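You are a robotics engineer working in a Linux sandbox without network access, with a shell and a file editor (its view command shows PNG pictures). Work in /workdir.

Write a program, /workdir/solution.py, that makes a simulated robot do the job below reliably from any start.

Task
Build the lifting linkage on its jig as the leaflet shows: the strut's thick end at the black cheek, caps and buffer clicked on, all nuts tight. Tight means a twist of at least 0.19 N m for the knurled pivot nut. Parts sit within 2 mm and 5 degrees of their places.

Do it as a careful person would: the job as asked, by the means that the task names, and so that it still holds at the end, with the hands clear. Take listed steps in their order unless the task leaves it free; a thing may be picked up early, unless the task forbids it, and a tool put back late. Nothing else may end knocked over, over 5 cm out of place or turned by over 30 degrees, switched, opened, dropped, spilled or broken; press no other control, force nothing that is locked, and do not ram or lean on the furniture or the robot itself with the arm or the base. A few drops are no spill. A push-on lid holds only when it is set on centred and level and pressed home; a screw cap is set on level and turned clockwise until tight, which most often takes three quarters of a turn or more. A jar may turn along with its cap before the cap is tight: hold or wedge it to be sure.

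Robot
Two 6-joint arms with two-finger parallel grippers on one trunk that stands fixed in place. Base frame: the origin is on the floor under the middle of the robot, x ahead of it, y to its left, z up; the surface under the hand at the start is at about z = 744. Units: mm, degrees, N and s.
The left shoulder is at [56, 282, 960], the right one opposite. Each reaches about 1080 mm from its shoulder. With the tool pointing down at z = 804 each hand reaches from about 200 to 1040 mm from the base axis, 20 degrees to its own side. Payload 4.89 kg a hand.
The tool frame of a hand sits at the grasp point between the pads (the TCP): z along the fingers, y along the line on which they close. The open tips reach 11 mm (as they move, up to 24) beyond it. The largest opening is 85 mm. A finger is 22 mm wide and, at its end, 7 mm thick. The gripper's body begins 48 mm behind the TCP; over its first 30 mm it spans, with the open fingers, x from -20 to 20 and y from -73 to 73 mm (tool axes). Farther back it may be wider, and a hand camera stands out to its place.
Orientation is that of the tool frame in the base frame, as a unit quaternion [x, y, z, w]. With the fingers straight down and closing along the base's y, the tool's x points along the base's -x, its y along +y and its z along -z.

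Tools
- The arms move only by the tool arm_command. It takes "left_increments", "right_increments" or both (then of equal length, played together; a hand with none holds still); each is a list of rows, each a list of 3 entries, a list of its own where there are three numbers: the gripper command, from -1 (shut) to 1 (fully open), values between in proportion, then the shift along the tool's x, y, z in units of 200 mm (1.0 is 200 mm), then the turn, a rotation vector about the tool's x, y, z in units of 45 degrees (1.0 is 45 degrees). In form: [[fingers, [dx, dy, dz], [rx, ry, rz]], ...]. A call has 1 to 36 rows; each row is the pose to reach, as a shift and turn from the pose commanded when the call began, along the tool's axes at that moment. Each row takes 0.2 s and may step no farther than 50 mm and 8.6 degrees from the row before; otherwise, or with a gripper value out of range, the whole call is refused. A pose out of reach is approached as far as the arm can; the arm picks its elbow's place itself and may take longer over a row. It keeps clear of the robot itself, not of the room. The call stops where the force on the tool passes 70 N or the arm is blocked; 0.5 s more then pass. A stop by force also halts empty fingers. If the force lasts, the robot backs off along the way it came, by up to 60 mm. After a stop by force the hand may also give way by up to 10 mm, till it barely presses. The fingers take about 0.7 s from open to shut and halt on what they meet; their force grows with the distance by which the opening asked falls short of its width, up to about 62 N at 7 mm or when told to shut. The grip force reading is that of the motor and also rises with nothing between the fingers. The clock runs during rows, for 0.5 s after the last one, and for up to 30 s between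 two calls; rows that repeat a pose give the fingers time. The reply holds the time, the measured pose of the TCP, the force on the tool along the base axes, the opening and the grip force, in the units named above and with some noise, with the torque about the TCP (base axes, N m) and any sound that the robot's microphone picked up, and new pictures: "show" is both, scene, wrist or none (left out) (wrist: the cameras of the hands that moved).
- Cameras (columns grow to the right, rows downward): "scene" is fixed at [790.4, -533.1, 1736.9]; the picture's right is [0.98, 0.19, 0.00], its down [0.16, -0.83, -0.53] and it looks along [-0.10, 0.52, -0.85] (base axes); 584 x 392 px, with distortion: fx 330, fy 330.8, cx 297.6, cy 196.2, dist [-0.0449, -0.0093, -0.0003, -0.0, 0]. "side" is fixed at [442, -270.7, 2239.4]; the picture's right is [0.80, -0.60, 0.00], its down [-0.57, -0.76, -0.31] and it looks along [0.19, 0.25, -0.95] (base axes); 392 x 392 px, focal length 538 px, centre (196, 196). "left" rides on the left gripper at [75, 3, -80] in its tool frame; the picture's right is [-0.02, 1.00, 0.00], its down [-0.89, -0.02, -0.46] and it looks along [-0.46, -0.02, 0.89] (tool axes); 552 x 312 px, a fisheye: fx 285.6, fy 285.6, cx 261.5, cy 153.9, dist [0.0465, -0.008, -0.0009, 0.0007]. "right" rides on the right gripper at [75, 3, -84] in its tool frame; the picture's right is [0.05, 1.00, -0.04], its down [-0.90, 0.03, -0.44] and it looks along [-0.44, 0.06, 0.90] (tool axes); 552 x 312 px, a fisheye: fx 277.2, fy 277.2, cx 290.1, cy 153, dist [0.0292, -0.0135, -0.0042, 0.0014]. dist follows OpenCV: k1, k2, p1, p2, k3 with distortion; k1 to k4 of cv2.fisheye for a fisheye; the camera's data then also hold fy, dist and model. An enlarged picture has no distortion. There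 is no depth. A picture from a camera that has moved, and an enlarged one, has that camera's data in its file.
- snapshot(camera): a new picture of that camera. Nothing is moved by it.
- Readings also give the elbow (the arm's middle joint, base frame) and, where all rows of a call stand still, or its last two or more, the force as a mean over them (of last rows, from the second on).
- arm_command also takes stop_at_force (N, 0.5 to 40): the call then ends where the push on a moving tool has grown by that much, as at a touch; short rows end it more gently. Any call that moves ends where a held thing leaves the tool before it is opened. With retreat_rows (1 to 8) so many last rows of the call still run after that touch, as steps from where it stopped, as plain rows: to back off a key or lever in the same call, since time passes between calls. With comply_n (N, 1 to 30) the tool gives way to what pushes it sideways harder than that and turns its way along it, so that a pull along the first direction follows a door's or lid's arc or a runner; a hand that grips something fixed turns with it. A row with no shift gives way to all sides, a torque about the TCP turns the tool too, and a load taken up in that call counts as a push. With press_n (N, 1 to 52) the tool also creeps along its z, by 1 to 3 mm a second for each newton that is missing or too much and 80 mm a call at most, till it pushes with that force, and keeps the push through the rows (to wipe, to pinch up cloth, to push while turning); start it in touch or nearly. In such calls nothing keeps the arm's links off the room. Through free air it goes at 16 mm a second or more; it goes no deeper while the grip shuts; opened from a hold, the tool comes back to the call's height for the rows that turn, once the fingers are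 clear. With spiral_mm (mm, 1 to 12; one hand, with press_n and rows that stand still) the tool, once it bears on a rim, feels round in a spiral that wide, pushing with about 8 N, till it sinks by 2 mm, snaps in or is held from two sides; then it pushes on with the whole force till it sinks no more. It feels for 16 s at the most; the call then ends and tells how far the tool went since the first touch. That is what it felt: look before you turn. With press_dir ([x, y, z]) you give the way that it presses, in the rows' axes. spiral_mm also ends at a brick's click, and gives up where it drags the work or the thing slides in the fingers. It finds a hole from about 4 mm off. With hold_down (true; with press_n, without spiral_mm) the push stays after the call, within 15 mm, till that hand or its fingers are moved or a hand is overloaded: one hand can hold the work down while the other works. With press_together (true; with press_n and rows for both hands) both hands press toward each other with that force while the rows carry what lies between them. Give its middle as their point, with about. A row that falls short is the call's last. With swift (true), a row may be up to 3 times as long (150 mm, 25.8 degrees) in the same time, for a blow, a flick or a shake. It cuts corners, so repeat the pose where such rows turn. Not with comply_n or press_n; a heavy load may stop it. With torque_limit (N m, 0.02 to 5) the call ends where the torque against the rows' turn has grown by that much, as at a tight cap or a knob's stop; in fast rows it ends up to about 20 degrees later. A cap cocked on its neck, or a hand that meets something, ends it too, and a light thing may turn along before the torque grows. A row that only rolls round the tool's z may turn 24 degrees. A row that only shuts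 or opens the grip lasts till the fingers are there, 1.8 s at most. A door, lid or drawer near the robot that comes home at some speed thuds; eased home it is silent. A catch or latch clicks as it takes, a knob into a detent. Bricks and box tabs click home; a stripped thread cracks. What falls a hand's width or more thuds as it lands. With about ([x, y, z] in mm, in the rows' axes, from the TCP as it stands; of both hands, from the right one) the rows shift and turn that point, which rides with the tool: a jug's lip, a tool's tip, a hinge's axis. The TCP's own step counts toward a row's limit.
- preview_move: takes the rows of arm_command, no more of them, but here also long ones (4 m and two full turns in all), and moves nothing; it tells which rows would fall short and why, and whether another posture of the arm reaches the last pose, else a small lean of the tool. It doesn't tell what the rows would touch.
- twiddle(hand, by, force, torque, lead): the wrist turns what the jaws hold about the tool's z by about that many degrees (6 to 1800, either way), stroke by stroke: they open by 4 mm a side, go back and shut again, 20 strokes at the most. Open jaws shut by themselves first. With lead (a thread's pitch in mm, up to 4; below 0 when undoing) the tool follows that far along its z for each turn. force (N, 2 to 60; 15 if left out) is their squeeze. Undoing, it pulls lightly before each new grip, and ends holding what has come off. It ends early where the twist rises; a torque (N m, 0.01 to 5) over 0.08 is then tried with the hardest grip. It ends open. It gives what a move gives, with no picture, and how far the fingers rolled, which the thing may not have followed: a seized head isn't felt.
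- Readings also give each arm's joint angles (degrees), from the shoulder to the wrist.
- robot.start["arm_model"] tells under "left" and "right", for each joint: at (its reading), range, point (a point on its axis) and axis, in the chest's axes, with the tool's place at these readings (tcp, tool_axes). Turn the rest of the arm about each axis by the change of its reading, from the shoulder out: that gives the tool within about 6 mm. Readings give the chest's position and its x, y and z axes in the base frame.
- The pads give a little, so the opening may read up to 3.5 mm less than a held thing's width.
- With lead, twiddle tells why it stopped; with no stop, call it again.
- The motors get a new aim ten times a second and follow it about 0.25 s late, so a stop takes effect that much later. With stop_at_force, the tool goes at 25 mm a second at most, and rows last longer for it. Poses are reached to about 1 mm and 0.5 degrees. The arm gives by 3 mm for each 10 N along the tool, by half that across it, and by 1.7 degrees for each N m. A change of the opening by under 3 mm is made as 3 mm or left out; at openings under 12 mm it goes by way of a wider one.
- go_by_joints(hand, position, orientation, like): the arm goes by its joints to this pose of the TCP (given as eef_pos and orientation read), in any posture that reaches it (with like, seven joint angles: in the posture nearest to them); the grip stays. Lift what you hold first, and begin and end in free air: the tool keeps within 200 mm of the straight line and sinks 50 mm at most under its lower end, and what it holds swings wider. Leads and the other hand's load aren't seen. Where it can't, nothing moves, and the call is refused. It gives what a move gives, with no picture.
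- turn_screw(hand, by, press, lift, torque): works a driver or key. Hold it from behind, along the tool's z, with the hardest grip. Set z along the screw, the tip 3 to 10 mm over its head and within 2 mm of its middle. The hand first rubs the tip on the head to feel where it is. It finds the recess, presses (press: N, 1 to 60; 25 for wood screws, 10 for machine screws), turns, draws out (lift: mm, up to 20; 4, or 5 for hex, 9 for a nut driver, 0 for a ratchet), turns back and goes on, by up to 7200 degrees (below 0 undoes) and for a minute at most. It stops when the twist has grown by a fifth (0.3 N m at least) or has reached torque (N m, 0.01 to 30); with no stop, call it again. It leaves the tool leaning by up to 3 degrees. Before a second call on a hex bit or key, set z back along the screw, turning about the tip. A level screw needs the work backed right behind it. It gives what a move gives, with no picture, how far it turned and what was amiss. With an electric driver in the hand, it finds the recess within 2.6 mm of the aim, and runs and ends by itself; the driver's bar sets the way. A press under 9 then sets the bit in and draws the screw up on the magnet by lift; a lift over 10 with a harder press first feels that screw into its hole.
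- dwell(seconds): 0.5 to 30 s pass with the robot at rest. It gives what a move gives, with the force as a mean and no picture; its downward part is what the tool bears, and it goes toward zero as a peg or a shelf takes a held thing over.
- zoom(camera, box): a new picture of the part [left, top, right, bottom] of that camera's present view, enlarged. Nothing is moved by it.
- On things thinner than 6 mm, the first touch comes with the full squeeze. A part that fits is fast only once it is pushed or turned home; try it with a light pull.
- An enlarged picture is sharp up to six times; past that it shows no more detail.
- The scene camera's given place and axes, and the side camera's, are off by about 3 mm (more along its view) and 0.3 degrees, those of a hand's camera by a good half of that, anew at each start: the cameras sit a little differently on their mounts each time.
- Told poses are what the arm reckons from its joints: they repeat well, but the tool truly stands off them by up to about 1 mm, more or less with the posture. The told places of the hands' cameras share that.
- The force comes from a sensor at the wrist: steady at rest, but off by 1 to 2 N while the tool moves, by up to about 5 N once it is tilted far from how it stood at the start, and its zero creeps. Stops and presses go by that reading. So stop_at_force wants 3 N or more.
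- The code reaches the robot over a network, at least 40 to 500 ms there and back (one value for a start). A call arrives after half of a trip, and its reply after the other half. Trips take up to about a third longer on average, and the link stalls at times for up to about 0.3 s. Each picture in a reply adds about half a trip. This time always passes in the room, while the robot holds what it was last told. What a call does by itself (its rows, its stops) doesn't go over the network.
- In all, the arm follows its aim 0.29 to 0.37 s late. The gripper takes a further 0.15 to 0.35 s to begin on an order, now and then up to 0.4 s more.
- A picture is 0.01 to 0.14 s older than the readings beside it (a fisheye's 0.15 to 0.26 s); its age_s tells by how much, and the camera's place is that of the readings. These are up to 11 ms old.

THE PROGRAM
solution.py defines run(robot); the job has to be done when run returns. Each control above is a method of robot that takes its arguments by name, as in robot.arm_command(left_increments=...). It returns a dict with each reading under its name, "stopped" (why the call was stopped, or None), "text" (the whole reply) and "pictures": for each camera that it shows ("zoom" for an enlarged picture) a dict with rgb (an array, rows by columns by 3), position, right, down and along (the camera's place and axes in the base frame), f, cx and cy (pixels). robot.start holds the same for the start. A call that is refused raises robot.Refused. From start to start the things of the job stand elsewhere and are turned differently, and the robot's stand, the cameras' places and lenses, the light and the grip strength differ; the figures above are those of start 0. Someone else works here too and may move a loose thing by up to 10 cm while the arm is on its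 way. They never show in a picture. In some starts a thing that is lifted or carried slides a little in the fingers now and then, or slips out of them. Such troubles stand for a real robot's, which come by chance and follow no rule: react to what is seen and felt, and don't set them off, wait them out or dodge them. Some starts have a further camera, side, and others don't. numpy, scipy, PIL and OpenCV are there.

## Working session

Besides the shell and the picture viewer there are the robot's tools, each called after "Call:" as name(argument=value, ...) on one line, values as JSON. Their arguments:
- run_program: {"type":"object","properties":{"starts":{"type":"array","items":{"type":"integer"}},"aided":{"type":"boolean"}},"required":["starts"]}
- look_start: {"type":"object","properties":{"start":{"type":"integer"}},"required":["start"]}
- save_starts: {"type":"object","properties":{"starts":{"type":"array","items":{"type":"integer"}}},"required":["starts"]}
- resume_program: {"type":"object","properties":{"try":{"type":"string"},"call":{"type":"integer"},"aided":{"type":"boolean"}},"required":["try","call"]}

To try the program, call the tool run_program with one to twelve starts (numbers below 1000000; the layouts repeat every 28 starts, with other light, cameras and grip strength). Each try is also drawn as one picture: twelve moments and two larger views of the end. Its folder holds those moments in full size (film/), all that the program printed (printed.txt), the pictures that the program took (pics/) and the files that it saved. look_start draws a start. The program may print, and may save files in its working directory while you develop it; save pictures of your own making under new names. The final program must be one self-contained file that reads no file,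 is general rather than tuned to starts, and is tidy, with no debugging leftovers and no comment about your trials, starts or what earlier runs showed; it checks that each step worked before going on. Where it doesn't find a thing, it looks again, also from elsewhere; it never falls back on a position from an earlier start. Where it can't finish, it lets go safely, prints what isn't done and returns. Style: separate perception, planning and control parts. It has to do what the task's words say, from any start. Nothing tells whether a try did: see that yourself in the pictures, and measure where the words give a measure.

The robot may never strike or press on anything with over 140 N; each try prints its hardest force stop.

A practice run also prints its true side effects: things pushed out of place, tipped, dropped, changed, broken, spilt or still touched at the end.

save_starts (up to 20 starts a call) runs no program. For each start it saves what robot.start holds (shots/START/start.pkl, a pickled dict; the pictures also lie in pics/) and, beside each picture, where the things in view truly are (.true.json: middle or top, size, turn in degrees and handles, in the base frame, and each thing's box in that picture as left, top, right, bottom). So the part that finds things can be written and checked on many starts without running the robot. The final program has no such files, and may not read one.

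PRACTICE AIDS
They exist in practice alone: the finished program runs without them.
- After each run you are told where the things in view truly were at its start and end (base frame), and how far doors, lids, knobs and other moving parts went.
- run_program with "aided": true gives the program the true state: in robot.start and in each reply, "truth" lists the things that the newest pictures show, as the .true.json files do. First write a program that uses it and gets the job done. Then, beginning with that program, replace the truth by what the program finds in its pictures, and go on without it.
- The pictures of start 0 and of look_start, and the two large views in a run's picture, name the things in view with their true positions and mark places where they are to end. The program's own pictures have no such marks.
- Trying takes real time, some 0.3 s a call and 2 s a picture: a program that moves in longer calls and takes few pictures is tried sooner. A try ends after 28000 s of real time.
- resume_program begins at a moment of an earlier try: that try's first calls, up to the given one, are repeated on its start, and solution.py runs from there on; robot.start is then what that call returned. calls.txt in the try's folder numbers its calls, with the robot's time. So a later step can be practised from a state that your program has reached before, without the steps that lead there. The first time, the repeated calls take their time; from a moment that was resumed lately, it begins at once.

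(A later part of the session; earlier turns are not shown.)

```bash
cd /workdir && sed -n 1,420p solution.py
```

```text
"""Builds the lifting linkage on its jig, in the order that the leaflet shows.

Perception fits edge models of the parts to pictures from the hands' cameras.
Planning picks a hand, a grasp and, where needed, a place to set a part down in between.
Control moves the hands and does the guarded contacts. The job ties these together.
Units are mm, degrees and N; a pose is a 4 x 4 matrix.
"""
from contextlib import suppress
from dataclasses import dataclass, replace
from functools import cached_property
from itertools import cycle, islice, product
from operator import itemgetter

import cv2
import numpy as np
from numpy.linalg import inv, norm
from scipy import ndimage
from scipy.optimize import least_squares
from scipy.sparse.csgraph import dijkstra
from scipy.spatial.transform import Rotation

# ======================================================================================
# Geometry
# ======================================================================================

UP = np.array([0.0, 0.0, 1.0])


def shift(x=0.0, y=0.0, z=0.0):
    pose = np.eye(4)
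    pose[:3, 3] = x, y, z
    return pose


def turn(x=0.0, y=0.0, z=0.0):
    """The pose of a rotation vector."""
    pose = np.eye(4)
    pose[:3, :3] = cv2.Rodrigues(np.radians([x, y, z], dtype=float))[0]
    return pose


def place_of(pose):
    return pose[:3, 3]


def turn_of(pose):
    return Rotation.from_matrix(pose[:3, :3]).as_rotvec(degrees=True)


def heading(pose):
    return np.degrees(np.arctan2(pose[1, 0], pose[0, 0]))


def angle_between(a, b):
    return np.degrees(np.arctan2(norm(np.cross(a, b)), a @ b))


def tilt_of(pose):
    return angle_between(pose[:3, 2], UP)


def swing(a, b):
    """The shortest rotation vector that takes direction a to direction b."""
    axis = np.cross(a, b)
    return axis / max(norm(axis), 1e-12) * angle_between(a, b)


def moved(pose, by=(0, 0, 0), turned=(0, 0, 0)):
    """The pose turned about its own origin and shifted, both along the outer frame's axes."""
    result = turn(*turned) @ pose
    result[:3, 3] = place_of(pose) + by
    return result


def raised(pose, height):
    return shift(z=height) @ pose


def midway(first, second):
    return moved(first, (place_of(second) - place_of(first)) / 2, turn_of(second @ inv(first)) / 2)


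def carry(pose, points):
    return np.asarray(points, float) @ pose[:3, :3].T + place_of(pose)


def lattice(*axes):
    return np.stack(np.meshgrid(*axes, indexing="ij"), -1).reshape(-1, len(axes)).astype(float)


class Solids:
    """A union of prisms with rounded corners, each given as (pose, half sizes, corner radius)."""

    def __init__(self, prisms=()):
        self.prisms = list(prisms)

    def __add__(self, other):
        return Solids(self.prisms + other.prisms)

    def at(self, pose):
        return Solids((pose @ own, half, corner) for own, half, corner in self.prisms)

    def near(self, point, reach):
        return Solids(p for p in self.prisms if norm(place_of(p[0]) - point) < reach + norm(p[1]))

    @cached_property
    def _arrays(self):
        return [np.array(column, np.float32) for column in zip(*self.prisms)]

    def distance(self, points):
        """The signed distance of each point from the union."""
        if not self.prisms:
            return np.full(len(points), 1e3)
        poses, half, corner = self._arrays
        local = (np.float32(points) - poses[:, None, :3, 3]) @ poses[:, :3, :3]
        x, y, z = np.moveaxis(np.abs(local) - half[:, None], -1, 0)
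        corner = corner[:, None]
        return self._outside(self._outside(x + corner, y + corner) - corner, z).min(0)

    @staticmethod
    def _outside(a, b):
        return np.sqrt(np.maximum(a, 0) ** 2 + np.maximum(b, 0) ** 2) + np.maximum(a, b).clip(None, 0)

    def skin(self, spacing=7.0):
        """Points along the upright faces of the prisms."""
        points = []
        for pose, half, corner in self.prisms:
            grid = lattice(*[np.linspace(-h, h, 2 * int(h / spacing) + 3) for h in half[:2]],
                           np.linspace(-half[2], half[2], int(2 * half[2] / spacing) + 2))
            grid = grid[np.isclose(abs(grid[:, :2]), half[:2]).any(1)]
            core = grid[:, :2].clip(corner - half[:2], half[:2] - corner)
            outward = grid[:, :2] - core
            grid[:, :2] = core + corner * outward / (norm(outward, axis=1, keepdims=True) + 1e-9)
            points.append(carry(pose, grid))
        return np.vstack(points)

    def hide(self, points, eye):
        """Which points cannot be seen from the eye."""
        length = norm(eye - points, axis=1)
        rays = (eye - points) / length[:, None]
        gone = np.full(len(points), 0.8)
        hidden = np.zeros(len(points), bool)
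        while (todo := np.flatnonzero(~hidden & (gone < length))).size:
            gap = self.distance(points[todo] + rays[todo] * gone[todo, None])
            hidden[todo] = gap < -0.25
            gone[todo] += np.maximum(gap, 0.8 + 0.03 * gone[todo].clip(None, 80))
        return hidden


def box(xs, ys, zs, corner=0.0):
    low, high = np.sort(np.array([xs, ys, zs], float)).T
    return Solids([(shift(*(low + high) / 2), (high - low) / 2, corner)])


def post(radius, zs, at=(0, 0)):
    return box(*[(middle - radius, middle + radius) for middle in at], zs, radius)


def union(solids):
    return sum(solids, Solids())


# An edge sample is a row: point (3), tangent (3) and, where the edge is a cylinder's outline,
# the signed radius by which it stands off that point on the cylinder's axis.

def ring(radius, z, at=(0, 0)):
    angles = np.linspace(0, 2 * np.pi, int(20 + 2 * radius), endpoint=False)
    cos, sin, zero = np.cos(angles), np.sin(angles), 0 * angles
    return np.c_[at[0] + radius * cos, at[1] + radius * sin, z + zero, -sin, cos, zero, zero]


def line(start, end, spacing=2.5, radius=0.0):
    span = np.subtract(end, start, dtype=float)
    count = max(3, int(norm(span) / spacing))
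    points = start + np.outer((np.arange(count) + 0.5) / count, span)
    return np.c_[points, np.tile(np.r_[span / norm(span), radius], (count, 1))]


def outline(radius, start, end, spacing=1.5):
    return np.vstack([line(start, end, spacing, sign * radius) for sign in (-1, 1)])


def frame(half_x, half_y, z, at=(0, 0), corner=1.0):
    x, y = half_x - corner, half_y - corner
    sides = [line((-x, s * half_y, z), (x, s * half_y, z)) for s in (-1, 1)]
    sides += [line((s * half_x, -y, z), (s * half_x, y, z)) for s in (-1, 1)]
    return edges_at(shift(*at), np.vstack(sides))


def edges_at(pose, edges):
    return np.c_[carry(pose, edges[:, :3]), edges[:, 3:6] @ pose[:3, :3].T, edges[:, 6]]


# ======================================================================================
# Models of the hand, the jig and the parts
# ======================================================================================

FULL_OPENING = 85.4
FIRM = 52.0
POINTING_DOWN = turn(y=180)


def tip_reach(opening):
    """How far the fingertips stand beyond the TCP; the fingers swing on links."""
    return np.sqrt(57.5 ** 2 - (37 - (FULL_OPENING - opening) / 2) ** 2) - 33


def finger_solids(opening):
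    """Both fingers and the palm, in the tool frame."""
    y, tip = opening / 2, tip_reach(opening)
    link = shift(0, 13.2, -77.5) @ turn(x=-np.degrees(np.arcsin((y - 5.7) / 57.5)))
    finger = (box((-11, 11), (y, y + 8), (tip - 38, tip))
              + box((-8, 8), (y + 8, y + 15), (tip - 32, tip - 10))
              + box((-14, 14), (y + 2, y + 22), (tip - 46, tip - 32))
              + box((-14, 14), (y + 14, y + 32), (-85, tip - 44))
              + box((-20, 20), (-6, 6), (0, 63.5)).at(link))
    return finger + finger.at(turn(z=180)) + box((-38, 38), (-42, 42), (-150, -66), 30)


def finger_points(opening):
    """Points on the hand's outside, its camera included, in the tool frame."""
    y, tip = opening / 2, tip_reach(opening)
    levels = ((0, 11, 8), (5, 11, 8), (10, 11, 13), (17, 11, 15), (25, 11, 17), (33, 14, 21),
              (40, 20, 25), (46, 20, 32), (60, 20, 34))
    finger = np.vstack([lattice(np.linspace(-x, x, 6), np.linspace(y, y + out, 3), [tip - back])
                        for back, x, out in levels])
    body = lattice(np.linspace(-55, 100, 14), [-20, 0, 20], [-66])
    flanks = lattice(np.linspace(-20, 20, 5), (-y - 34, y + 34), np.r_[-130:-54:15])
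    wrist = lattice((-40, 40), (-40, 40), (-240, -200, -160))
    return np.vstack([finger, finger * (1, -1, 1), body, flanks, wrist])


POCKET_X, PIN_Y, EYE_X = 140.0, 42.0, 122.4
JIG_HEIGHT = 10.0
BARREL_RADIUS = 9.3
THREAD_PITCH, THREAD_LENGTH = 1.5, 9.0
JIG_HALF = (204.0, 84.0)
PINS = ((0, -PIN_Y), (0, PIN_Y))
COLUMN_STUD, HEAD_STUD, BUFFER_PEG = (18, -10), (-18, 10), (-14, 0)

# The jig's frame lies in the middle of its top face, with x from COLUMN to HEAD.
JIG_MARKS = np.vstack([frame(24, 50, 0, (s * POCKET_X, 0)) for s in (-1, 1)]
                      + [frame(30, 8, 0, (s * 62, -72)) for s in (-1, 1)]
                      + [ring(5.35, 0.2, at) for at in product((-194, 194), (-74, 74))])
JIG_RIM = frame(*JIG_HALF, 0, corner=8)
JIG_GUIDES = union((box((-35.3, 35.3), (62.3, 69.3), (0, 6.7))
                    + box((28.3, 35.3), (45, 62.3), (0, 6.7))
                    + box((-35.3, -28.3), (45, 62.3), (0, 6.7))).at(shift(x) @ turn(z=angle))
                   for x in (-POCKET_X, POCKET_X) for angle in (0, 180))
JIG_SOLIDS = JIG_GUIDES + box(*[(-half, half) for half in JIG_HALF], (-JIG_HEIGHT, 0), 6)


@dataclass(frozen=True, eq=False)
class Grasp:
    tool: np.ndarray                # the tool's pose in the part's frame
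    width: float
    cost: float
    slack: float = 7.0              # by how much wider the fingers come and go

    @property
    def opening(self):
        return self.width + self.slack

    @cached_property
    def points(self):
        """The outside of the hand, open and shut, in the tool frame."""
        return np.vstack([finger_points(self.opening), finger_points(self.width)[::3]])


def grasps(at, width, floor, yaws=(0,), pitches=(0,), depth=7.0, cost=0.0, about=np.eye(4)):
    """Grasps of a point, pitched about the closing axis, with the fingertips kept above a floor."""
    result = []
    for yaw, pitch in product(yaws, sorted({sign * pitch for pitch in pitches for sign in (-1, 1)})):
        slant = np.radians(abs(pitch))
        beyond = min(depth, (at[2] - floor - 11 * np.sin(slant)) / np.cos(slant))
        aside = np.sign(pitch) * min(5.0, 11 * np.tan(slant)) * (beyond < 3)
        tool = (shift(*at) @ about @ turn(z=yaw) @ POINTING_DOWN @ turn(y=pitch)
                @ shift(aside, 0, beyond + abs(aside) * np.tan(slant) - tip_reach(width)))
        result.append(Grasp(tool, width, cost))
    return result


def plate_grasps():
    """Grasps across a cheek; the shallow ones serve where it leans with one edge on the bench."""
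    return [grasp for y in (0, -12, 12, -24, 24, -36, 36)
            for floor, pitches, cost in ((1.3, (0, 8, 16), 0), (4.2, (0,), 20))
            for grasp in grasps((0, y, 4.5), 56, floor, (-90, 90), pitches, cost=cost + (y / 16) ** 2)]


ROUND_PITCHES = (0, 8, 16, 24, 32, 40)


@dataclass(frozen=True, eq=False)
class Kind:
    """A kind of part. Its frame has z upward when the part is built in."""
    name: str
    count: int
    solids: Solids
    edges: np.ndarray
    face: float                     # height of the flat outline by which it is searched for
    colours: tuple                  # pairs of a colour's name and points that show it
    least_support: float            # below this, a fit from afar is taken for something else
    grasps: list
    pushes: tuple                   # where fingertips can push it home: x, y, z and their opening
    symmetries: tuple = (np.eye(4),)
    rests: tuple = (0.0,)           # heights of its frame over the bench, as it may be found
    rolls: tuple = (0,)             # the angles about its length at which it may lie or be let go
    least_close_support: float = 0.45
    ribs: tuple = ()                # lines that show well only when it lies on its side

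    def edges_in(self, pose):
        is_on_side = abs(pose[2, 2]) < (0.3 if self.is_round else 0.8)
        return np.vstack([self.edges, *self.ribs]) if is_on_side else self.edges

    def landmarks(self, pose):
        """The edges by which it is recognized; those of the strut look the same however it is rolled."""
        return STRUT_SHAFT if self is STRUT else self.edges_in(pose)

    def rolled(self, angle):
        """The shape that it has when turned about its length."""
        pose = shift(*self.middle) @ turn(x=angle) @ shift(*-self.middle)
        return replace(self, solids=self.solids.at(pose), edges=edges_at(pose, self.edges_in(pose)))

    @cached_property
    def radius(self):
        return norm(self.edges[:, :2], axis=1).max()

    @cached_property
    def skin(self):
        return self.solids.skin()

    @cached_property
    def middle(self):
        return self.face / 2 * UP

    @cached_property
    def sag(self):
        """How far it may slide down between the fingers and still be held."""
        return max(10.0, self.skin[:, 2].max() / 2)

    @cached_property
    def tumbles(self):
        """The turns about its middle by which it may have come to lie after a fall."""
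        if self.is_round:
            turns = [turn(z=angle) @ turn(y=tilt) for tilt in range(0, 181, 30)
                     for angle in (range(0, 360, 20 if tilt == 90 else 30) if tilt % 180 else [0])]
        else:
            depth, length = np.ptp(self.edges[:, 1::-1], axis=0)
            rolls = ([0] if self is STRUT else range(-72, 91, 18) if self is BAR
                     else np.linspace(-20, 20, 3 + 2 * int(depth / 60)))
            turns = [turn(y=pitch) @ turn(x=roll) for roll in rolls
                     for pitch in np.linspace(-16, 16, 3 + 2 * int(length / 50))]
        return [shift(*self.middle) @ turned @ shift(*-self.middle) for turned in turns]

    @property
    def footing(self):
        return self.colours[0][1]

    @property
    def is_round(self):
        return self.symmetries is ANY_TURN


ANY_TURN = tuple(turn(z=angle) for angle in range(0, 360, 15))
HALF_TURN = (np.eye(4), turn(z=180))
PLATE = box((-28, 28), (-62, 62), (0, 7.6), 5)
PLATE_RIM = frame(28, 62, 7.4, corner=6)


def pinned_cheek(name, colour, stud, pegs):
    solids = PLATE + post(7, (8, 15), stud) + post(4, (15, 28.3), stud)
    edges = [PLATE_RIM, ring(7, 14.6, stud), ring(4, 28.3, stud), ring(2.7, 29.6, stud)]
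    for at in PINS:
        solids += post(6, (8, 39.7), at) + post(5, (39.7, 55.7), at)
        edges += [ring(6, 39.7, at), ring(4.6, 55.7, at), ring(3.6, 56.5, at),
                  outline(6, (*at, 20), (*at, 38), 3)]
    for at in pegs:
        solids += post(4, (8, 15.6), at)
        edges += [ring(4, 15.6, at), ring(2.7, 17, at)]
    by_pin = [grasp for at in PINS for grasp in grasps(
        (*at, 33), 12, 10, range(0, 360, 45), (0, 15, 30), depth=12, cost=8)]
    by_pin = [grasp for grasp in by_pin
              if solids.distance(carry(grasp.tool, finger_points(grasp.opening))).min() > 2]
    return Kind(name, 1, solids, np.vstack(edges), 7.4,
                ((colour, lattice((-20, 20), (-54, -30, 30, 54), [8])),), 0.52, plate_grasps() + by_pin,
                tuple((*at, 56.5, 0) for at in PINS))


def outer_cheek(name, colour):
    edges = np.vstack([frame(28, 62, 8, corner=6)] + [ring(6.3, 8, at) for at in PINS])
    return Kind(name, 1, PLATE, edges, 8.0, ((colour, lattice((-18, 18), (-52, -20, 20, 52), [8])),),
                0.55, plate_grasps(), ((0, -19, 8, 0), (0, 19, 8, 0)), HALF_TURN, rests=(12.0, 0.0))


def linkage_bar():
    """One that has fallen on its side is taken by its faces, leant over and let drop flat."""
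    eyes = ((-POCKET_X, 0), (POCKET_X, 0))
    solids = box((-128, 128), (-13, 13), (0, 21.5)) + union(post(16.4, (0, 21), at) for at in eyes)
    top = np.vstack([ring(*rim, at) for at in eyes for rim in ((9.9, 21), (10.9, 22), (16.4, 21.5))]
                    + [line((-124, y, 21.5), (124, y, 21.5), 5) for y in (-12.9, 12.9)])
    places = sorted(range(-60, 61, 15), key=abs)
    holds = [grasp for x in places
             for floor, pitches, cost in ((3, (0, 10, 20), 0), (12, (0,), 20))
             for grasp in grasps((x, 0, 12), 26, floor, (0,), pitches, 9, cost + (x / 10) ** 2)]
    holds += [grasp for x, roll, (depth, cost) in product(places, (-90, 90), ((1, 0), (-5, 20)))
              for grasp in grasps((x, 0, 11), 22, 0, depth=depth, cost=cost + (x / 10) ** 2, about=turn(x=roll))]
    ribs = [outline(16.4, (*at, 1), (*at, 21), 1) for at in eyes]
    ribs += [line((x, y, 1), (x, y, 21), 1) for x, y in product((-130.5, 130.5), (-13.2, 13.2))]
    ribs += [line((-128, y, z), (128, y, z), 4) for y, z in product((-12.9, 12.9), (0.2, 21.3))]
    return Kind("linkage bar", 2, solids, np.vstack([top, edges_at(shift(z=21.5) @ turn(x=180), top)]), 21.5,
                (("metal", lattice(range(-120, 121, 30), [0], [16])),), 0.54, holds,
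                ((-118, 0, 22, 0), (118, 0, 22, 0)), HALF_TURN,
                rolls=(0, -42, 42, 90), least_close_support=0.48, ribs=tuple(ribs))


# The strut's frame lies on its axis between the eyes, with x from the thick end to the rod's.
# The lines across its shaft lie inside it, and so count only in its flat outline.
STRUT_SHAFT = np.vstack([outline(BARREL_RADIUS, (-105, 0, 0), (17, 0, 0), 2.5),
                         outline(3.9, (24, 0, 0), (104, 0, 0), 3),
                         *(edges_at(turn(y=90), ring(9.4, x)) for x in (-60, -31.5)),
```

```bash
cd /workdir && sed -n 420,860p solution.py
```

```text
                         *(edges_at(turn(y=90), ring(9.4, x)) for x in (-60, -31.5)),
                         *(line((x, -8, 0), (x, 8, 0), 1) for x in (-107, -60, -31.5, 18)),
                         *(line((x, -2, 0), (x, 2, 0), 0.7) for x in (-130, 130))])
STRUT_EYES = np.vstack([ring(radius, side * z, (x, 0)) for x in (-EYE_X, EYE_X) for side in (-1, 1)
                        for radius, z in ((4.4, 3.35), (5, 4), (8.4, 4), (9, 3.35))])

# Poses in the jig's frame, across both cheeks, from which a rolled strut drops flat on to its eyes.
STRUT_BRIDGES = [raised(pose, 8 - carry(pose, STRUT_EYES[:, :3])[:, 2].min())
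                 for pose in (turn(z=-9) @ turn(x=roll) for roll in range(-50, 51, 10))]


def gas_strut():
    solids = ((post(BARREL_RADIUS, (-108.4, 19.5)) + post(3.9, (-114, 114))).at(turn(y=90))
              + union(post(9, (-3.3, 3.3), (x, 0)) for x in (-EYE_X, EYE_X)))
    colours = (("black", lattice((-100, -85, -70, -20, -5, 10), [0], [0])),
               ("white", lattice((-50, -46, -42), [0], [0])))
    holds = grasps((-30, 0, 0), 18.6, -11, (0, 180), (0, 12, 24))
    holds += [grasp for x, cost in ((-30, 2), (-60, 16), (0, 16)) for roll in range(-90, 90, 10)
              for grasp in grasps((x, 0, 0), 18.6, -4, (0, 180), cost=cost, about=turn(x=roll))]
    return Kind("gas strut", 1, solids, np.vstack([STRUT_EYES, STRUT_SHAFT]), 0.0, colours, 0.52, holds,
                ((-90, 0, BARREL_RADIUS, 0), (95, 0, 3.9, 0)), (np.eye(4), turn(x=180)),
                rests=(20.0, 12.0), rolls=tuple(range(-80, 91, 10)))


def plug(name, count, colour, radius, height, chamfer):
    """A closed plastic cylinder that is pushed on to a stud."""
    shoulder, top = height - chamfer, radius - chamfer
    edges = [ring(radius, shoulder), ring(top, height), ring(radius, 0.3), ring(4.6, 0),
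             outline(radius, (0, 0, 1), (0, 0, shoulder))]
    return Kind(name, count, post(radius, (0, shoulder)) + post(top, (shoulder, height)),
                np.vstack(edges), shoulder, ((colour, ring(top / 2, height)[::4, :3]),), 0.56,
                grasps((0, 0, 0.6 * height), 2 * radius, 1.5, pitches=ROUND_PITCHES),
                ((0, 0, height, 0),), ANY_TURN)


COLUMN_CHEEK = pinned_cheek("pinned column cheek", "black", COLUMN_STUD, [BUFFER_PEG])
HEAD_CHEEK = pinned_cheek("pinned head cheek", "white", HEAD_STUD, [])
OUTER_COLUMN_CHEEK = outer_cheek("outer column cheek", "black")
OUTER_HEAD_CHEEK = outer_cheek("outer head cheek", "white")
BAR = linkage_bar()
BAR_ON_ITS_SIDE = BAR.rolled(90)
STRUT = gas_strut()
CAP = plug("eye cap", 2, "red", 7.9, 9.6, 1.1)
BUFFER = plug("buffer", 1, "yellow", 9.5, 19.6, 2.0)
BUSH = Kind("flanged bush", 4, post(14, (0, 2.7)) + post(9.5, (2.7, 23.7)),
            np.vstack([ring(13.9, 2.7), ring(9.5, 23.7), ring(8.3, 25.6), ring(6.9, 25.6),
                       ring(13.9, 0.3), ring(6.9, 0), outline(9.5, (0, 0, 8), (0, 0, 23))]),
            24.6, (("bronze", ring(8.2, 25)[::4, :3]), ("hole", ring(2, 25)[::5, :3])), 0.39,
            grasps((0, 0, 17), 19, 6, pitches=ROUND_PITCHES, depth=9), ((0, 0, 3, 22),), ANY_TURN)
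NUT = Kind("knurled pivot nut", 4, post(13.9, (0, 12)),
           np.vstack([ring(5.3, 12), ring(13.8, 12), ring(5.3, 0), ring(13.2, 0)]),
           12.0, (("metal", ring(9.5, 12)[::4, :3]), ("hole", ring(1.5, 12)[::5, :3])), 0.63,
           grasps((0, 0, 7), 27.8, 2.5, pitches=ROUND_PITCHES), ((0, 0, 12, 15),), ANY_TURN,
           least_close_support=0.36,
           ribs=tuple(edges_at(turned, line((13.8, 0, 1), (13.8, 0, 11))) for turned in ANY_TURN))
KINDS = (COLUMN_CHEEK, HEAD_CHEEK, OUTER_COLUMN_CHEEK, OUTER_HEAD_CHEEK, BAR, STRUT,
         CAP, BUFFER, BUSH, NUT)

# Each colour as a share of white, and the least and the most by which the light may scale it.
COLOURS = {"white": ((0.9, 0.88, 0.85), 0.7, 1.5), "black": ((0.25, 0.25, 0.25), 0.2, 1.6),
           "metal": ((0.55, 0.54, 0.52), 0.6, 2.0), "hole": ((0.05, 0.05, 0.04), 0.0, 4.0),
           "red": ((0.82, 0.26, 0.18), 0.6, 1.4), "yellow": ((0.95, 0.78, 0.2), 0.7, 1.4),
           "bronze": ((0.43, 0.36, 0.19), 0.6, 1.6)}


@dataclass(frozen=True, eq=False)
class Seat:
    """Where a part belongs, in the jig's frame."""
    kind: Kind
    where: str
    pose: np.ndarray
    entry: float                    # how far above its place the part first meets a pin or a guide
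    force: float = 15.0             # the push that it may take to get there

    @property
    def clicks(self):
        return self.kind in (CAP, BUFFER)

    def __str__(self):
        return f"{self.kind.name} {self.where}"


def leaflet():
    """The seats in the order of the leaflet."""
    column, head = shift(-POCKET_X), shift(POCKET_X)
    studs = {"column": column @ shift(*COLUMN_STUD), "head": head @ shift(*HEAD_STUD)}
    rows = {"rear": PIN_Y, "front": -PIN_Y}
    pins = {f"on the {row} {end} pin": cheek @ shift(0, y)
            for end, cheek in (("column", column), ("head", head)) for row, y in rows.items()}
    slant = np.degrees(np.arctan2(*place_of(studs["head"])[1::-1]))
    return [Seat(COLUMN_CHEEK, "in its pocket", column, 6.7),
            Seat(HEAD_CHEEK, "in its pocket", head, 6.7),
            Seat(STRUT, "on the studs", shift(z=19) @ turn(z=slant), 14.6),
            *(Seat(CAP, f"on the {end} stud", raised(stud, 23), 6.6, FIRM) for end, stud in studs.items()),
            Seat(BUFFER, "on its peg", column @ shift(*BUFFER_PEG, 8), 9.0, FIRM),
            *(Seat(BUSH, where, raised(pin, 8), 48.5) for where, pin in pins.items()),
            *(Seat(BAR, f"on the {row} bushes", shift(0, y, 11.2), 22.4, FIRM) for row, y in rows.items()),
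            Seat(OUTER_COLUMN_CHEEK, "on its pins", raised(column, 33.6), 22.9),
            Seat(OUTER_HEAD_CHEEK, "on its pins", raised(head, 33.6), 22.9),
            *(Seat(NUT, where, raised(pin, 41.6), 14.9) for where, pin in pins.items())]


# ======================================================================================
# Perception
# ======================================================================================

def sample(image, pixels, outside=0):
    """Interpolated values at pixel places of shape (..., 2)."""
    flat = np.float32(pixels).reshape(-1, 2)
    padded = np.resize(flat, (len(flat) // 512 + 1, 512, 2))
    values = cv2.remap(image, padded, None, cv2.INTER_LINEAR, borderValue=outside)
    return values.reshape(-1, *image.shape[2:])[:len(flat)].reshape(pixels.shape[:-1] + image.shape[2:])


def gradients(image):
    smooth = cv2.GaussianBlur(np.float32(image), (0, 0), 0.9)
    return cv2.Sobel(smooth, -1, 1, 0) / 8, cv2.Sobel(smooth, -1, 0, 1) / 8


def doubled(normals):
    """Unit vectors at twice the angle, so that opposite directions count alike."""
    x, y = normals[..., 0], normals[..., 1]
    return np.stack([x * x - y * y, 2 * x * y], -1)


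def thin_edges(gx, gy, faint):
    """The ridges of a colour gradient as doubled directions, of a length from 0 (faint) to 1."""
    tensor = np.dstack([(gx * gx - gy * gy).mean(2), (2 * gx * gy).mean(2)])
    size, angle = cv2.cartToPolar(tensor[..., 0], tensor[..., 1])
    across = np.dstack([np.cos(angle / 2), np.sin(angle / 2)])
    here = np.float32(np.dstack(np.indices(size.shape)[::-1]))
    beside = [cv2.remap(size, here + s * across, None, cv2.INTER_LINEAR) for s in (-1, 1)]
    return np.float32(tensor * ((size >= np.maximum(*beside)) / (size + faint ** 2))[..., None])


def widened(edges, width):
    wide = cv2.GaussianBlur(edges, (0, 0), width) * np.float32(np.sqrt(2 * np.pi) * width)
    return wide / np.maximum(norm(wide, axis=2, keepdims=True), 1)


class View:
    """An enlarged picture from a hand's camera, with what is known of that hand."""

    def __init__(self, picture, camera, opening):
        self.camera = camera
        self.rgb = picture["rgb"]
        self.focal = picture["f"]
        self.middle = np.array([picture["cx"], picture["cy"]]) - 0.5
        self.tool = camera.told_pose(picture) @ inv(camera.told_mount)
        self.fingers = finger_solids(opening).at(self.tool)

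    @property
    def pose(self):
        return self.tool @ self.camera.mount

    @cached_property
    def gradients(self):
        return gradients(self.rgb)

    @cached_property
    def faint(self):
        """The gradient below which an edge is lost in the grain."""
        return max(2.0, 4 * float(np.median(np.sqrt((self.gradients[0][::4, ::4] ** 2).mean(2)))))

    @cached_property
    def edges(self):
        return thin_edges(*self.gradients, self.faint)

    @cached_property
    def uncovered(self):
        """1 where the picture shows the room and 0 where it shows the hand itself."""
        mask = np.ones(self.rgb.shape[:2], np.uint8)
        for pose, half, _ in self.fingers.prisms:
            corners = carry(pose, lattice(*[np.linspace(-h - 2, h + 2, 5) for h in half]))
            corners = corners[carry(inv(self.pose), corners)[:, 2] > 5]
            cv2.fillConvexPoly(mask, cv2.convexHull(np.int32(self.project(corners))), 0)
        return np.float32(cv2.erode(mask, np.ones((7, 7)), borderValue=0))

    def project(self, points, pose=None):
        pose = self.pose if pose is None else pose
        local = (points - place_of(pose)) @ pose[:3, :3]
        return local[..., :2] / np.maximum(local[..., 2:], 1) * self.focal + self.middle

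    def contains(self, points):
        pixels = self.project(points)
        return ((pixels > 4) & (pixels < np.array(self.rgb.shape[1::-1]) - 5)).all(-1)

    def colours(self, points):
        """The colours, as shares of white, at those of the points that the hand leaves in view."""
        pixels = self.project(points)
        return (sample(self.rgb, pixels) / self.camera.white)[sample(self.uncovered, pixels) > 0.9]

    def tinted(self, name):
        """1 where the picture has the hue of this colour, and else 0."""
        def tint(rgb):
            return (rgb - rgb.mean(-1, keepdims=True)) / (rgb.mean(-1, keepdims=True) + 0.04)

        seen, wanted = tint(cv2.blur(self.rgb, (3, 3)) / self.camera.white), tint(np.array(COLOURS[name][0]))
        along = seen @ wanted / norm(wanted)
        return np.float32((along > 0.55 * norm(wanted)) & (along > 0.9 * norm(seen, axis=2)))

    def pixels_per_mm(self, point):
        return self.focal / carry(inv(self.pose), point)[2]

    def edge_points(self, edges):
        """Where these edge samples lie as seen from here; outlines depend on the viewpoint."""
        aside = np.cross(edges[:, 3:6], edges[:, :3] - place_of(self.pose))
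        return edges[:, :3] + edges[:, 6:] * aside / norm(aside, axis=1, keepdims=True)

    def edge_normals(self, points, tangents):
        along = self.project(points + 0.1 * tangents) - self.project(points)
        return along[:, ::-1] * (-1, 1) / (norm(along, axis=1, keepdims=True) + 1e-12)

    def nearest_edges(self, pixels, normals, slack):
        """The way along each normal to the nearest clear edge, and a weight from 0 to 1 for it."""
        steps = np.arange(-int(2.5 * slack) - 2, int(2.5 * slack) + 3.0)
        path = pixels[:, None] + steps[:, None] * normals[:, None]
        gx, gy = (sample(image, path) for image in self.gradients)
        nx, ny = normals.T[..., None, None]
        strength = np.sqrt(((gx * nx + gy * ny) ** 2 - (gx * ny - gy * nx) ** 2).mean(2).clip(0))
        before, here, after = strength[:, :-2], strength[:, 1:-1], strength[:, 2:]
        peak = (here >= before) & (here > after)
        ways = steps[1:-1] + peak * (before - after) / np.minimum(before - 2 * here + after, -1e-6) / 2
        weights = peak * here ** 2 / (here ** 2 + self.faint ** 2) * np.exp(-(ways / slack) ** 2 / 2)
        best = np.arange(len(ways)), weights.argmax(1)
        return ways[best], weights[best]


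class HandCamera:
    """A hand's camera: where it sits on the tool, and how it renders white."""

    def __init__(self, picture, tool):
        self.lens = picture
        self.told_mount = inv(tool) @ self.told_pose(picture)
        self.mount = self.told_mount
        self.white = np.full(3, 230.0)

    @staticmethod
    def told_pose(picture):
        axes = np.column_stack([picture[name] for name in ("right", "down", "along")])
        return shift(*picture["position"]) @ turn(*turn_of(axes))

    def box_around(self, points):
        """The part of the fisheye's picture that holds these points of the tool frame."""
        local = carry(inv(self.mount), points)
        aside = norm(local[:, :2], axis=1, keepdims=True) + 1e-9
        angle = np.arctan2(aside, local[:, 2:])
        bent = angle * (1 + self.lens["dist"][0] * angle ** 2)
        middle = np.array([self.lens["cx"], self.lens["cy"]])
        size = np.array(self.lens["rgb"].shape[1::-1])
        limits = np.maximum(middle - 190, 0), np.minimum(middle + 190, size)
        pixels = np.clip(middle + self.lens["f"] * bent * local[:, :2] / aside, *limits)
        half = np.clip(np.ptp(pixels, axis=0) / 2 + 12, 50, size / 2)
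        centre = np.clip((pixels.min(0) + pixels.max(0)) / 2, half, size - half)
        return [int(value) for value in (*(centre - half), *(centre + half))]


@dataclass
class Fit:
    pose: np.ndarray
    support: float = 0.0            # share of the edges in view that the pictures bear out
    seen: int = 0                   # number of edge samples in view


def best_first(fits):
    return sorted(fits, key=lambda fit: -fit.support)


class Matcher:
    """Fits an edge model to views. What is hidden is settled at the pose first guessed."""

    def __init__(self, views, edges, guess, screens):
        self.guess = guess
        self.shown = []
        for view in views:
            points = view.edge_points(edges_at(guess, edges))
            clear = view.contains(points)
            clear[clear] = ~(screens + view.fingers).hide(points[clear], place_of(view.pose))
            if clear.sum() >= 12:
                self.shown.append((view, edges[clear], view.pixels_per_mm(points[clear].mean(0))))

    def scan(self, shifts, turns=np.zeros((1, 3)), blur=0.7):
        """How well the model matches for each turn and each shift of the guess."""
        scores = np.zeros((len(turns), len(shifts)))
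        for view, edges, scale in self.shown:
            wide = widened(view.edges, max(1.0, blur * scale))
            for score, turned in zip(scores, turns):
                some = edges_at(moved(self.guess, turned=turned), edges[::1 + len(edges) // 200])
                points = view.edge_points(some)
                wanted = doubled(view.edge_normals(points, some[:, 3:6]))
                score += (sample(wide, view.project(points + shifts[:, None])) * wanted).sum(2).clip(0).mean(1)
        return scores

    def refine(self, start, freedom, slacks=(1.2, 0.8, 0.5, 0.35, 0.25, 0.25), axes=np.eye(3)):
        """Draws the model on to the nearest edges, which are sought ever more narrowly.

        Freedom gives the spread that is expected along and about the three axes.
        """
        def posed(change):
            return moved(start, axes @ change[:3], axes @ change[3:])

        if not self.shown:
            return Fit(start)
        change, firmness = np.zeros(6), 1 / np.maximum(freedom, 1e-4) ** 2
        for slack in slacks:
            matrix, pull, weights = np.diag(firmness), -firmness * change, []
            poses = [posed(change + step) for step in np.vstack([np.zeros(6), 0.01 * np.eye(6)])]
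            for view, edges, scale in self.shown:
                edges = edges_at(poses[0], edges)
                points = view.edge_points(edges)
                normals = view.edge_normals(points, edges[:, 3:6])
                pixels = np.array([view.project(carry(p @ inv(poses[0]), points)) for p in poses])
                slopes = ((pixels[1:] - pixels[0]) * normals).sum(2) / 0.01
                spread = max(1.0, slack * scale)
                ways, weight = view.nearest_edges(pixels[0], normals, spread)
                matrix += (slopes * weight) @ slopes.T / (2 * spread) ** 2
                pull += (slopes * weight) @ ways / (2 * spread) ** 2
                weights.extend(weight)
            change = change + np.linalg.solve(matrix, pull)
        return Fit(posed(change), float(np.mean(weights)), len(weights))

    def search(self, shifts, freedom, axes=np.eye(3), turns=np.zeros((1, 3))):
        """The best fit that grows from the most promising shifts and turns, given along the axes."""
        shifts, turns = shifts @ axes.T, turns @ axes.T
        scores, fits = self.scan(shifts, turns), []
        for _ in range(3):
            row, column = np.unravel_index(scores.argmax(), scores.shape)
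            fits.append(self.refine(moved(self.guess, shifts[column], turns[row]), freedom, axes=axes))
            scores[row, norm(shifts - shifts[column], axis=1) < 1.5] = -1
        return max(fits, key=lambda fit: fit.support)


def identify(views, kind, guess, screens):
    """The best fit of a part that lies near this guess, whichever way it has fallen."""
    step, spin = (1.5, 0) if kind.is_round else (2.5, 4)

    def fitted(pose):
        for slacks in (step * np.array([1.2, 1, 0.8, 0.6, 0.5]), (0.7, 0.5, 0.35, 0.25, 0.25)):
            matcher = Matcher(views, kind.landmarks(pose), pose, screens + kind.solids.at(pose))
            fit = matcher.refine(pose, (4, 4, 4, 15, 15, spin), slacks, pose[:3, :3])
            pose = fit.pose
        return fit

    def merit(fit):
        return fit.support * fit.seen / (fit.seen + 40)

    shifts, starts = step * level_shifts(4, range(-6, 7, 2)), []
    for tumble in kind.tumbles:
        pose = guess @ tumble
        matcher = Matcher(views, kind.landmarks(pose), pose, kind.solids.at(pose))
        scores = matcher.scan(shifts, blur=0.6 * step)[0]
        starts.append(Fit(moved(pose, shifts[scores.argmax()]), scores.max()))
    best = max((fitted(start.pose) for start in best_first(starts)[:8]), key=merit)
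    for jolt in np.random.default_rng(0).normal(size=(10 if best.support > 0.3 else 0, 5)):
        wobble = turn(*jolt[3:] * 8 * np.minimum(1, 30 / np.ptp(kind.edges[:, 1::-1], axis=0)))
        best = max(best, fitted(best.pose @ shift(*kind.middle) @ wobble @ shift(*jolt[:3] - kind.middle)),
                   key=merit)
    return Fit(rolled_as_seen(views, best.pose, screens), best.support, best.seen) if kind is STRUT else best


def rolled_as_seen(views, shaft, screens):
    """The pose of a strut whose shaft lies so, turned about it as its eyes show."""
    fits = [Matcher(views, STRUT_EYES, pose, screens + STRUT.solids.at(pose))
            .refine(pose, (1, 1, 1, 3, 0.2, 0.2), (0.8, 0.5, 0.35, 0.25), shaft[:3, :3])
            for pose in (shaft @ turn(x=roll) for roll in STRUT.rolls)]
    return max([Fit(shaft), *fits], key=lambda fit: fit.support).pose


def colours_agree(views, kind, pose):
    for name, points in kind.colours:
        seen = np.vstack([view.colours(carry(pose, points)) for view in views])
        if not len(seen):
            return False
        colour, (wanted, least, most) = np.median(seen, axis=0), COLOURS[name]
        lit = np.multiply(wanted, np.clip(colour @ wanted / norm(wanted) ** 2, least, most))
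        if norm(colour - lit) > 0.04 + 0.07 * norm(lit) + 0.2 * np.ptp(lit):
            return False
    return True


def balance_white(camera, views, jig):
    """Takes the paper of the jig's labels as white."""
    labels = lattice(np.r_[-90:-33:2, 34:91:2], np.r_[-78:-65:2], [0])
    seen = np.vstack([view.colours(carry(jig, labels)) for view in views])
    camera.white = camera.white * np.percentile(seen, 75, axis=0)


def level_shifts(reach, heights=(0,)):
    steps = np.arange(-reach, reach + 0.1)
    return lattice(steps, steps, heights)


def calibrate(camera, views, jig, felt_height=None):
    """Corrects the camera's place on its hand from views of the jig; returns the jig's pose."""
    sightings = []
    for view in views:
        matcher = Matcher([view], JIG_MARKS, jig, JIG_GUIDES.at(jig))
        fit = matcher.search(level_shifts(10, (-4, 0, 4)), (5, 5, 5, 0.5, 0.5, 0.5))
        if fit.support > 0.45:
            marks = matcher.shown[0][1][::3, :3]
            sightings.append((view, marks, view.project(carry(fit.pose, marks)), matcher.shown[0][2]))
    if len(sightings) < 3:
        return None

    def unpack(x):
        return (camera.told_mount @ shift(*x[:3]) @ turn(*x[3:6]),
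                moved(jig, x[6:9], (0, 0, x[9])))

    def misses(x):
        mount, pose = unpack(x)
        errors = [((view.project(carry(pose, marks), view.tool @ mount) - pixels)
                   / (0.1 * scale * np.sqrt(len(marks)))).ravel()
                  for view, marks, pixels, scale in sightings]
        if felt_height is not None:
            errors.append([(pose[2, 3] - felt_height) / 0.1])
        return np.concatenate(errors + [x[:3] / 3, x[3:6] / 0.3])

    camera.mount, pose = unpack(least_squares(misses, np.zeros(10)).x)
    return pose


class Survey:
    """Views from high up, laid over each other as maps of the bench with 1 mm cells."""

    def __init__(self, views, corner=(300, -820), size=(840, 1640)):
        self.views, self.corner, self.size = views, np.array(corner, float), size
        self._edge_maps = {}

    def _flattened(self, view, image, height):
        """An image from this view as a map of the plane at this height, and where that map is valid."""
        cells = lattice((0, 100), (0, 100)) + place_of(view.pose)[:2] - self.corner
        pixels = view.project(np.c_[cells + self.corner, np.full(4, height)])
        warp = cv2.getPerspectiveTransform(np.float32(pixels), np.float32(cells))
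        return [cv2.warpPerspective(layer, warp, self.size) for layer in (image, view.uncovered)]

    def edge_map(self, height):
        """The edges on which the views agree if they lie at this height."""
        height = round(height)
        if height not in self._edge_maps:
            total = np.zeros((*self.size[::-1], 2), np.float32)
            count = np.zeros(self.size[::-1], np.float32)
```

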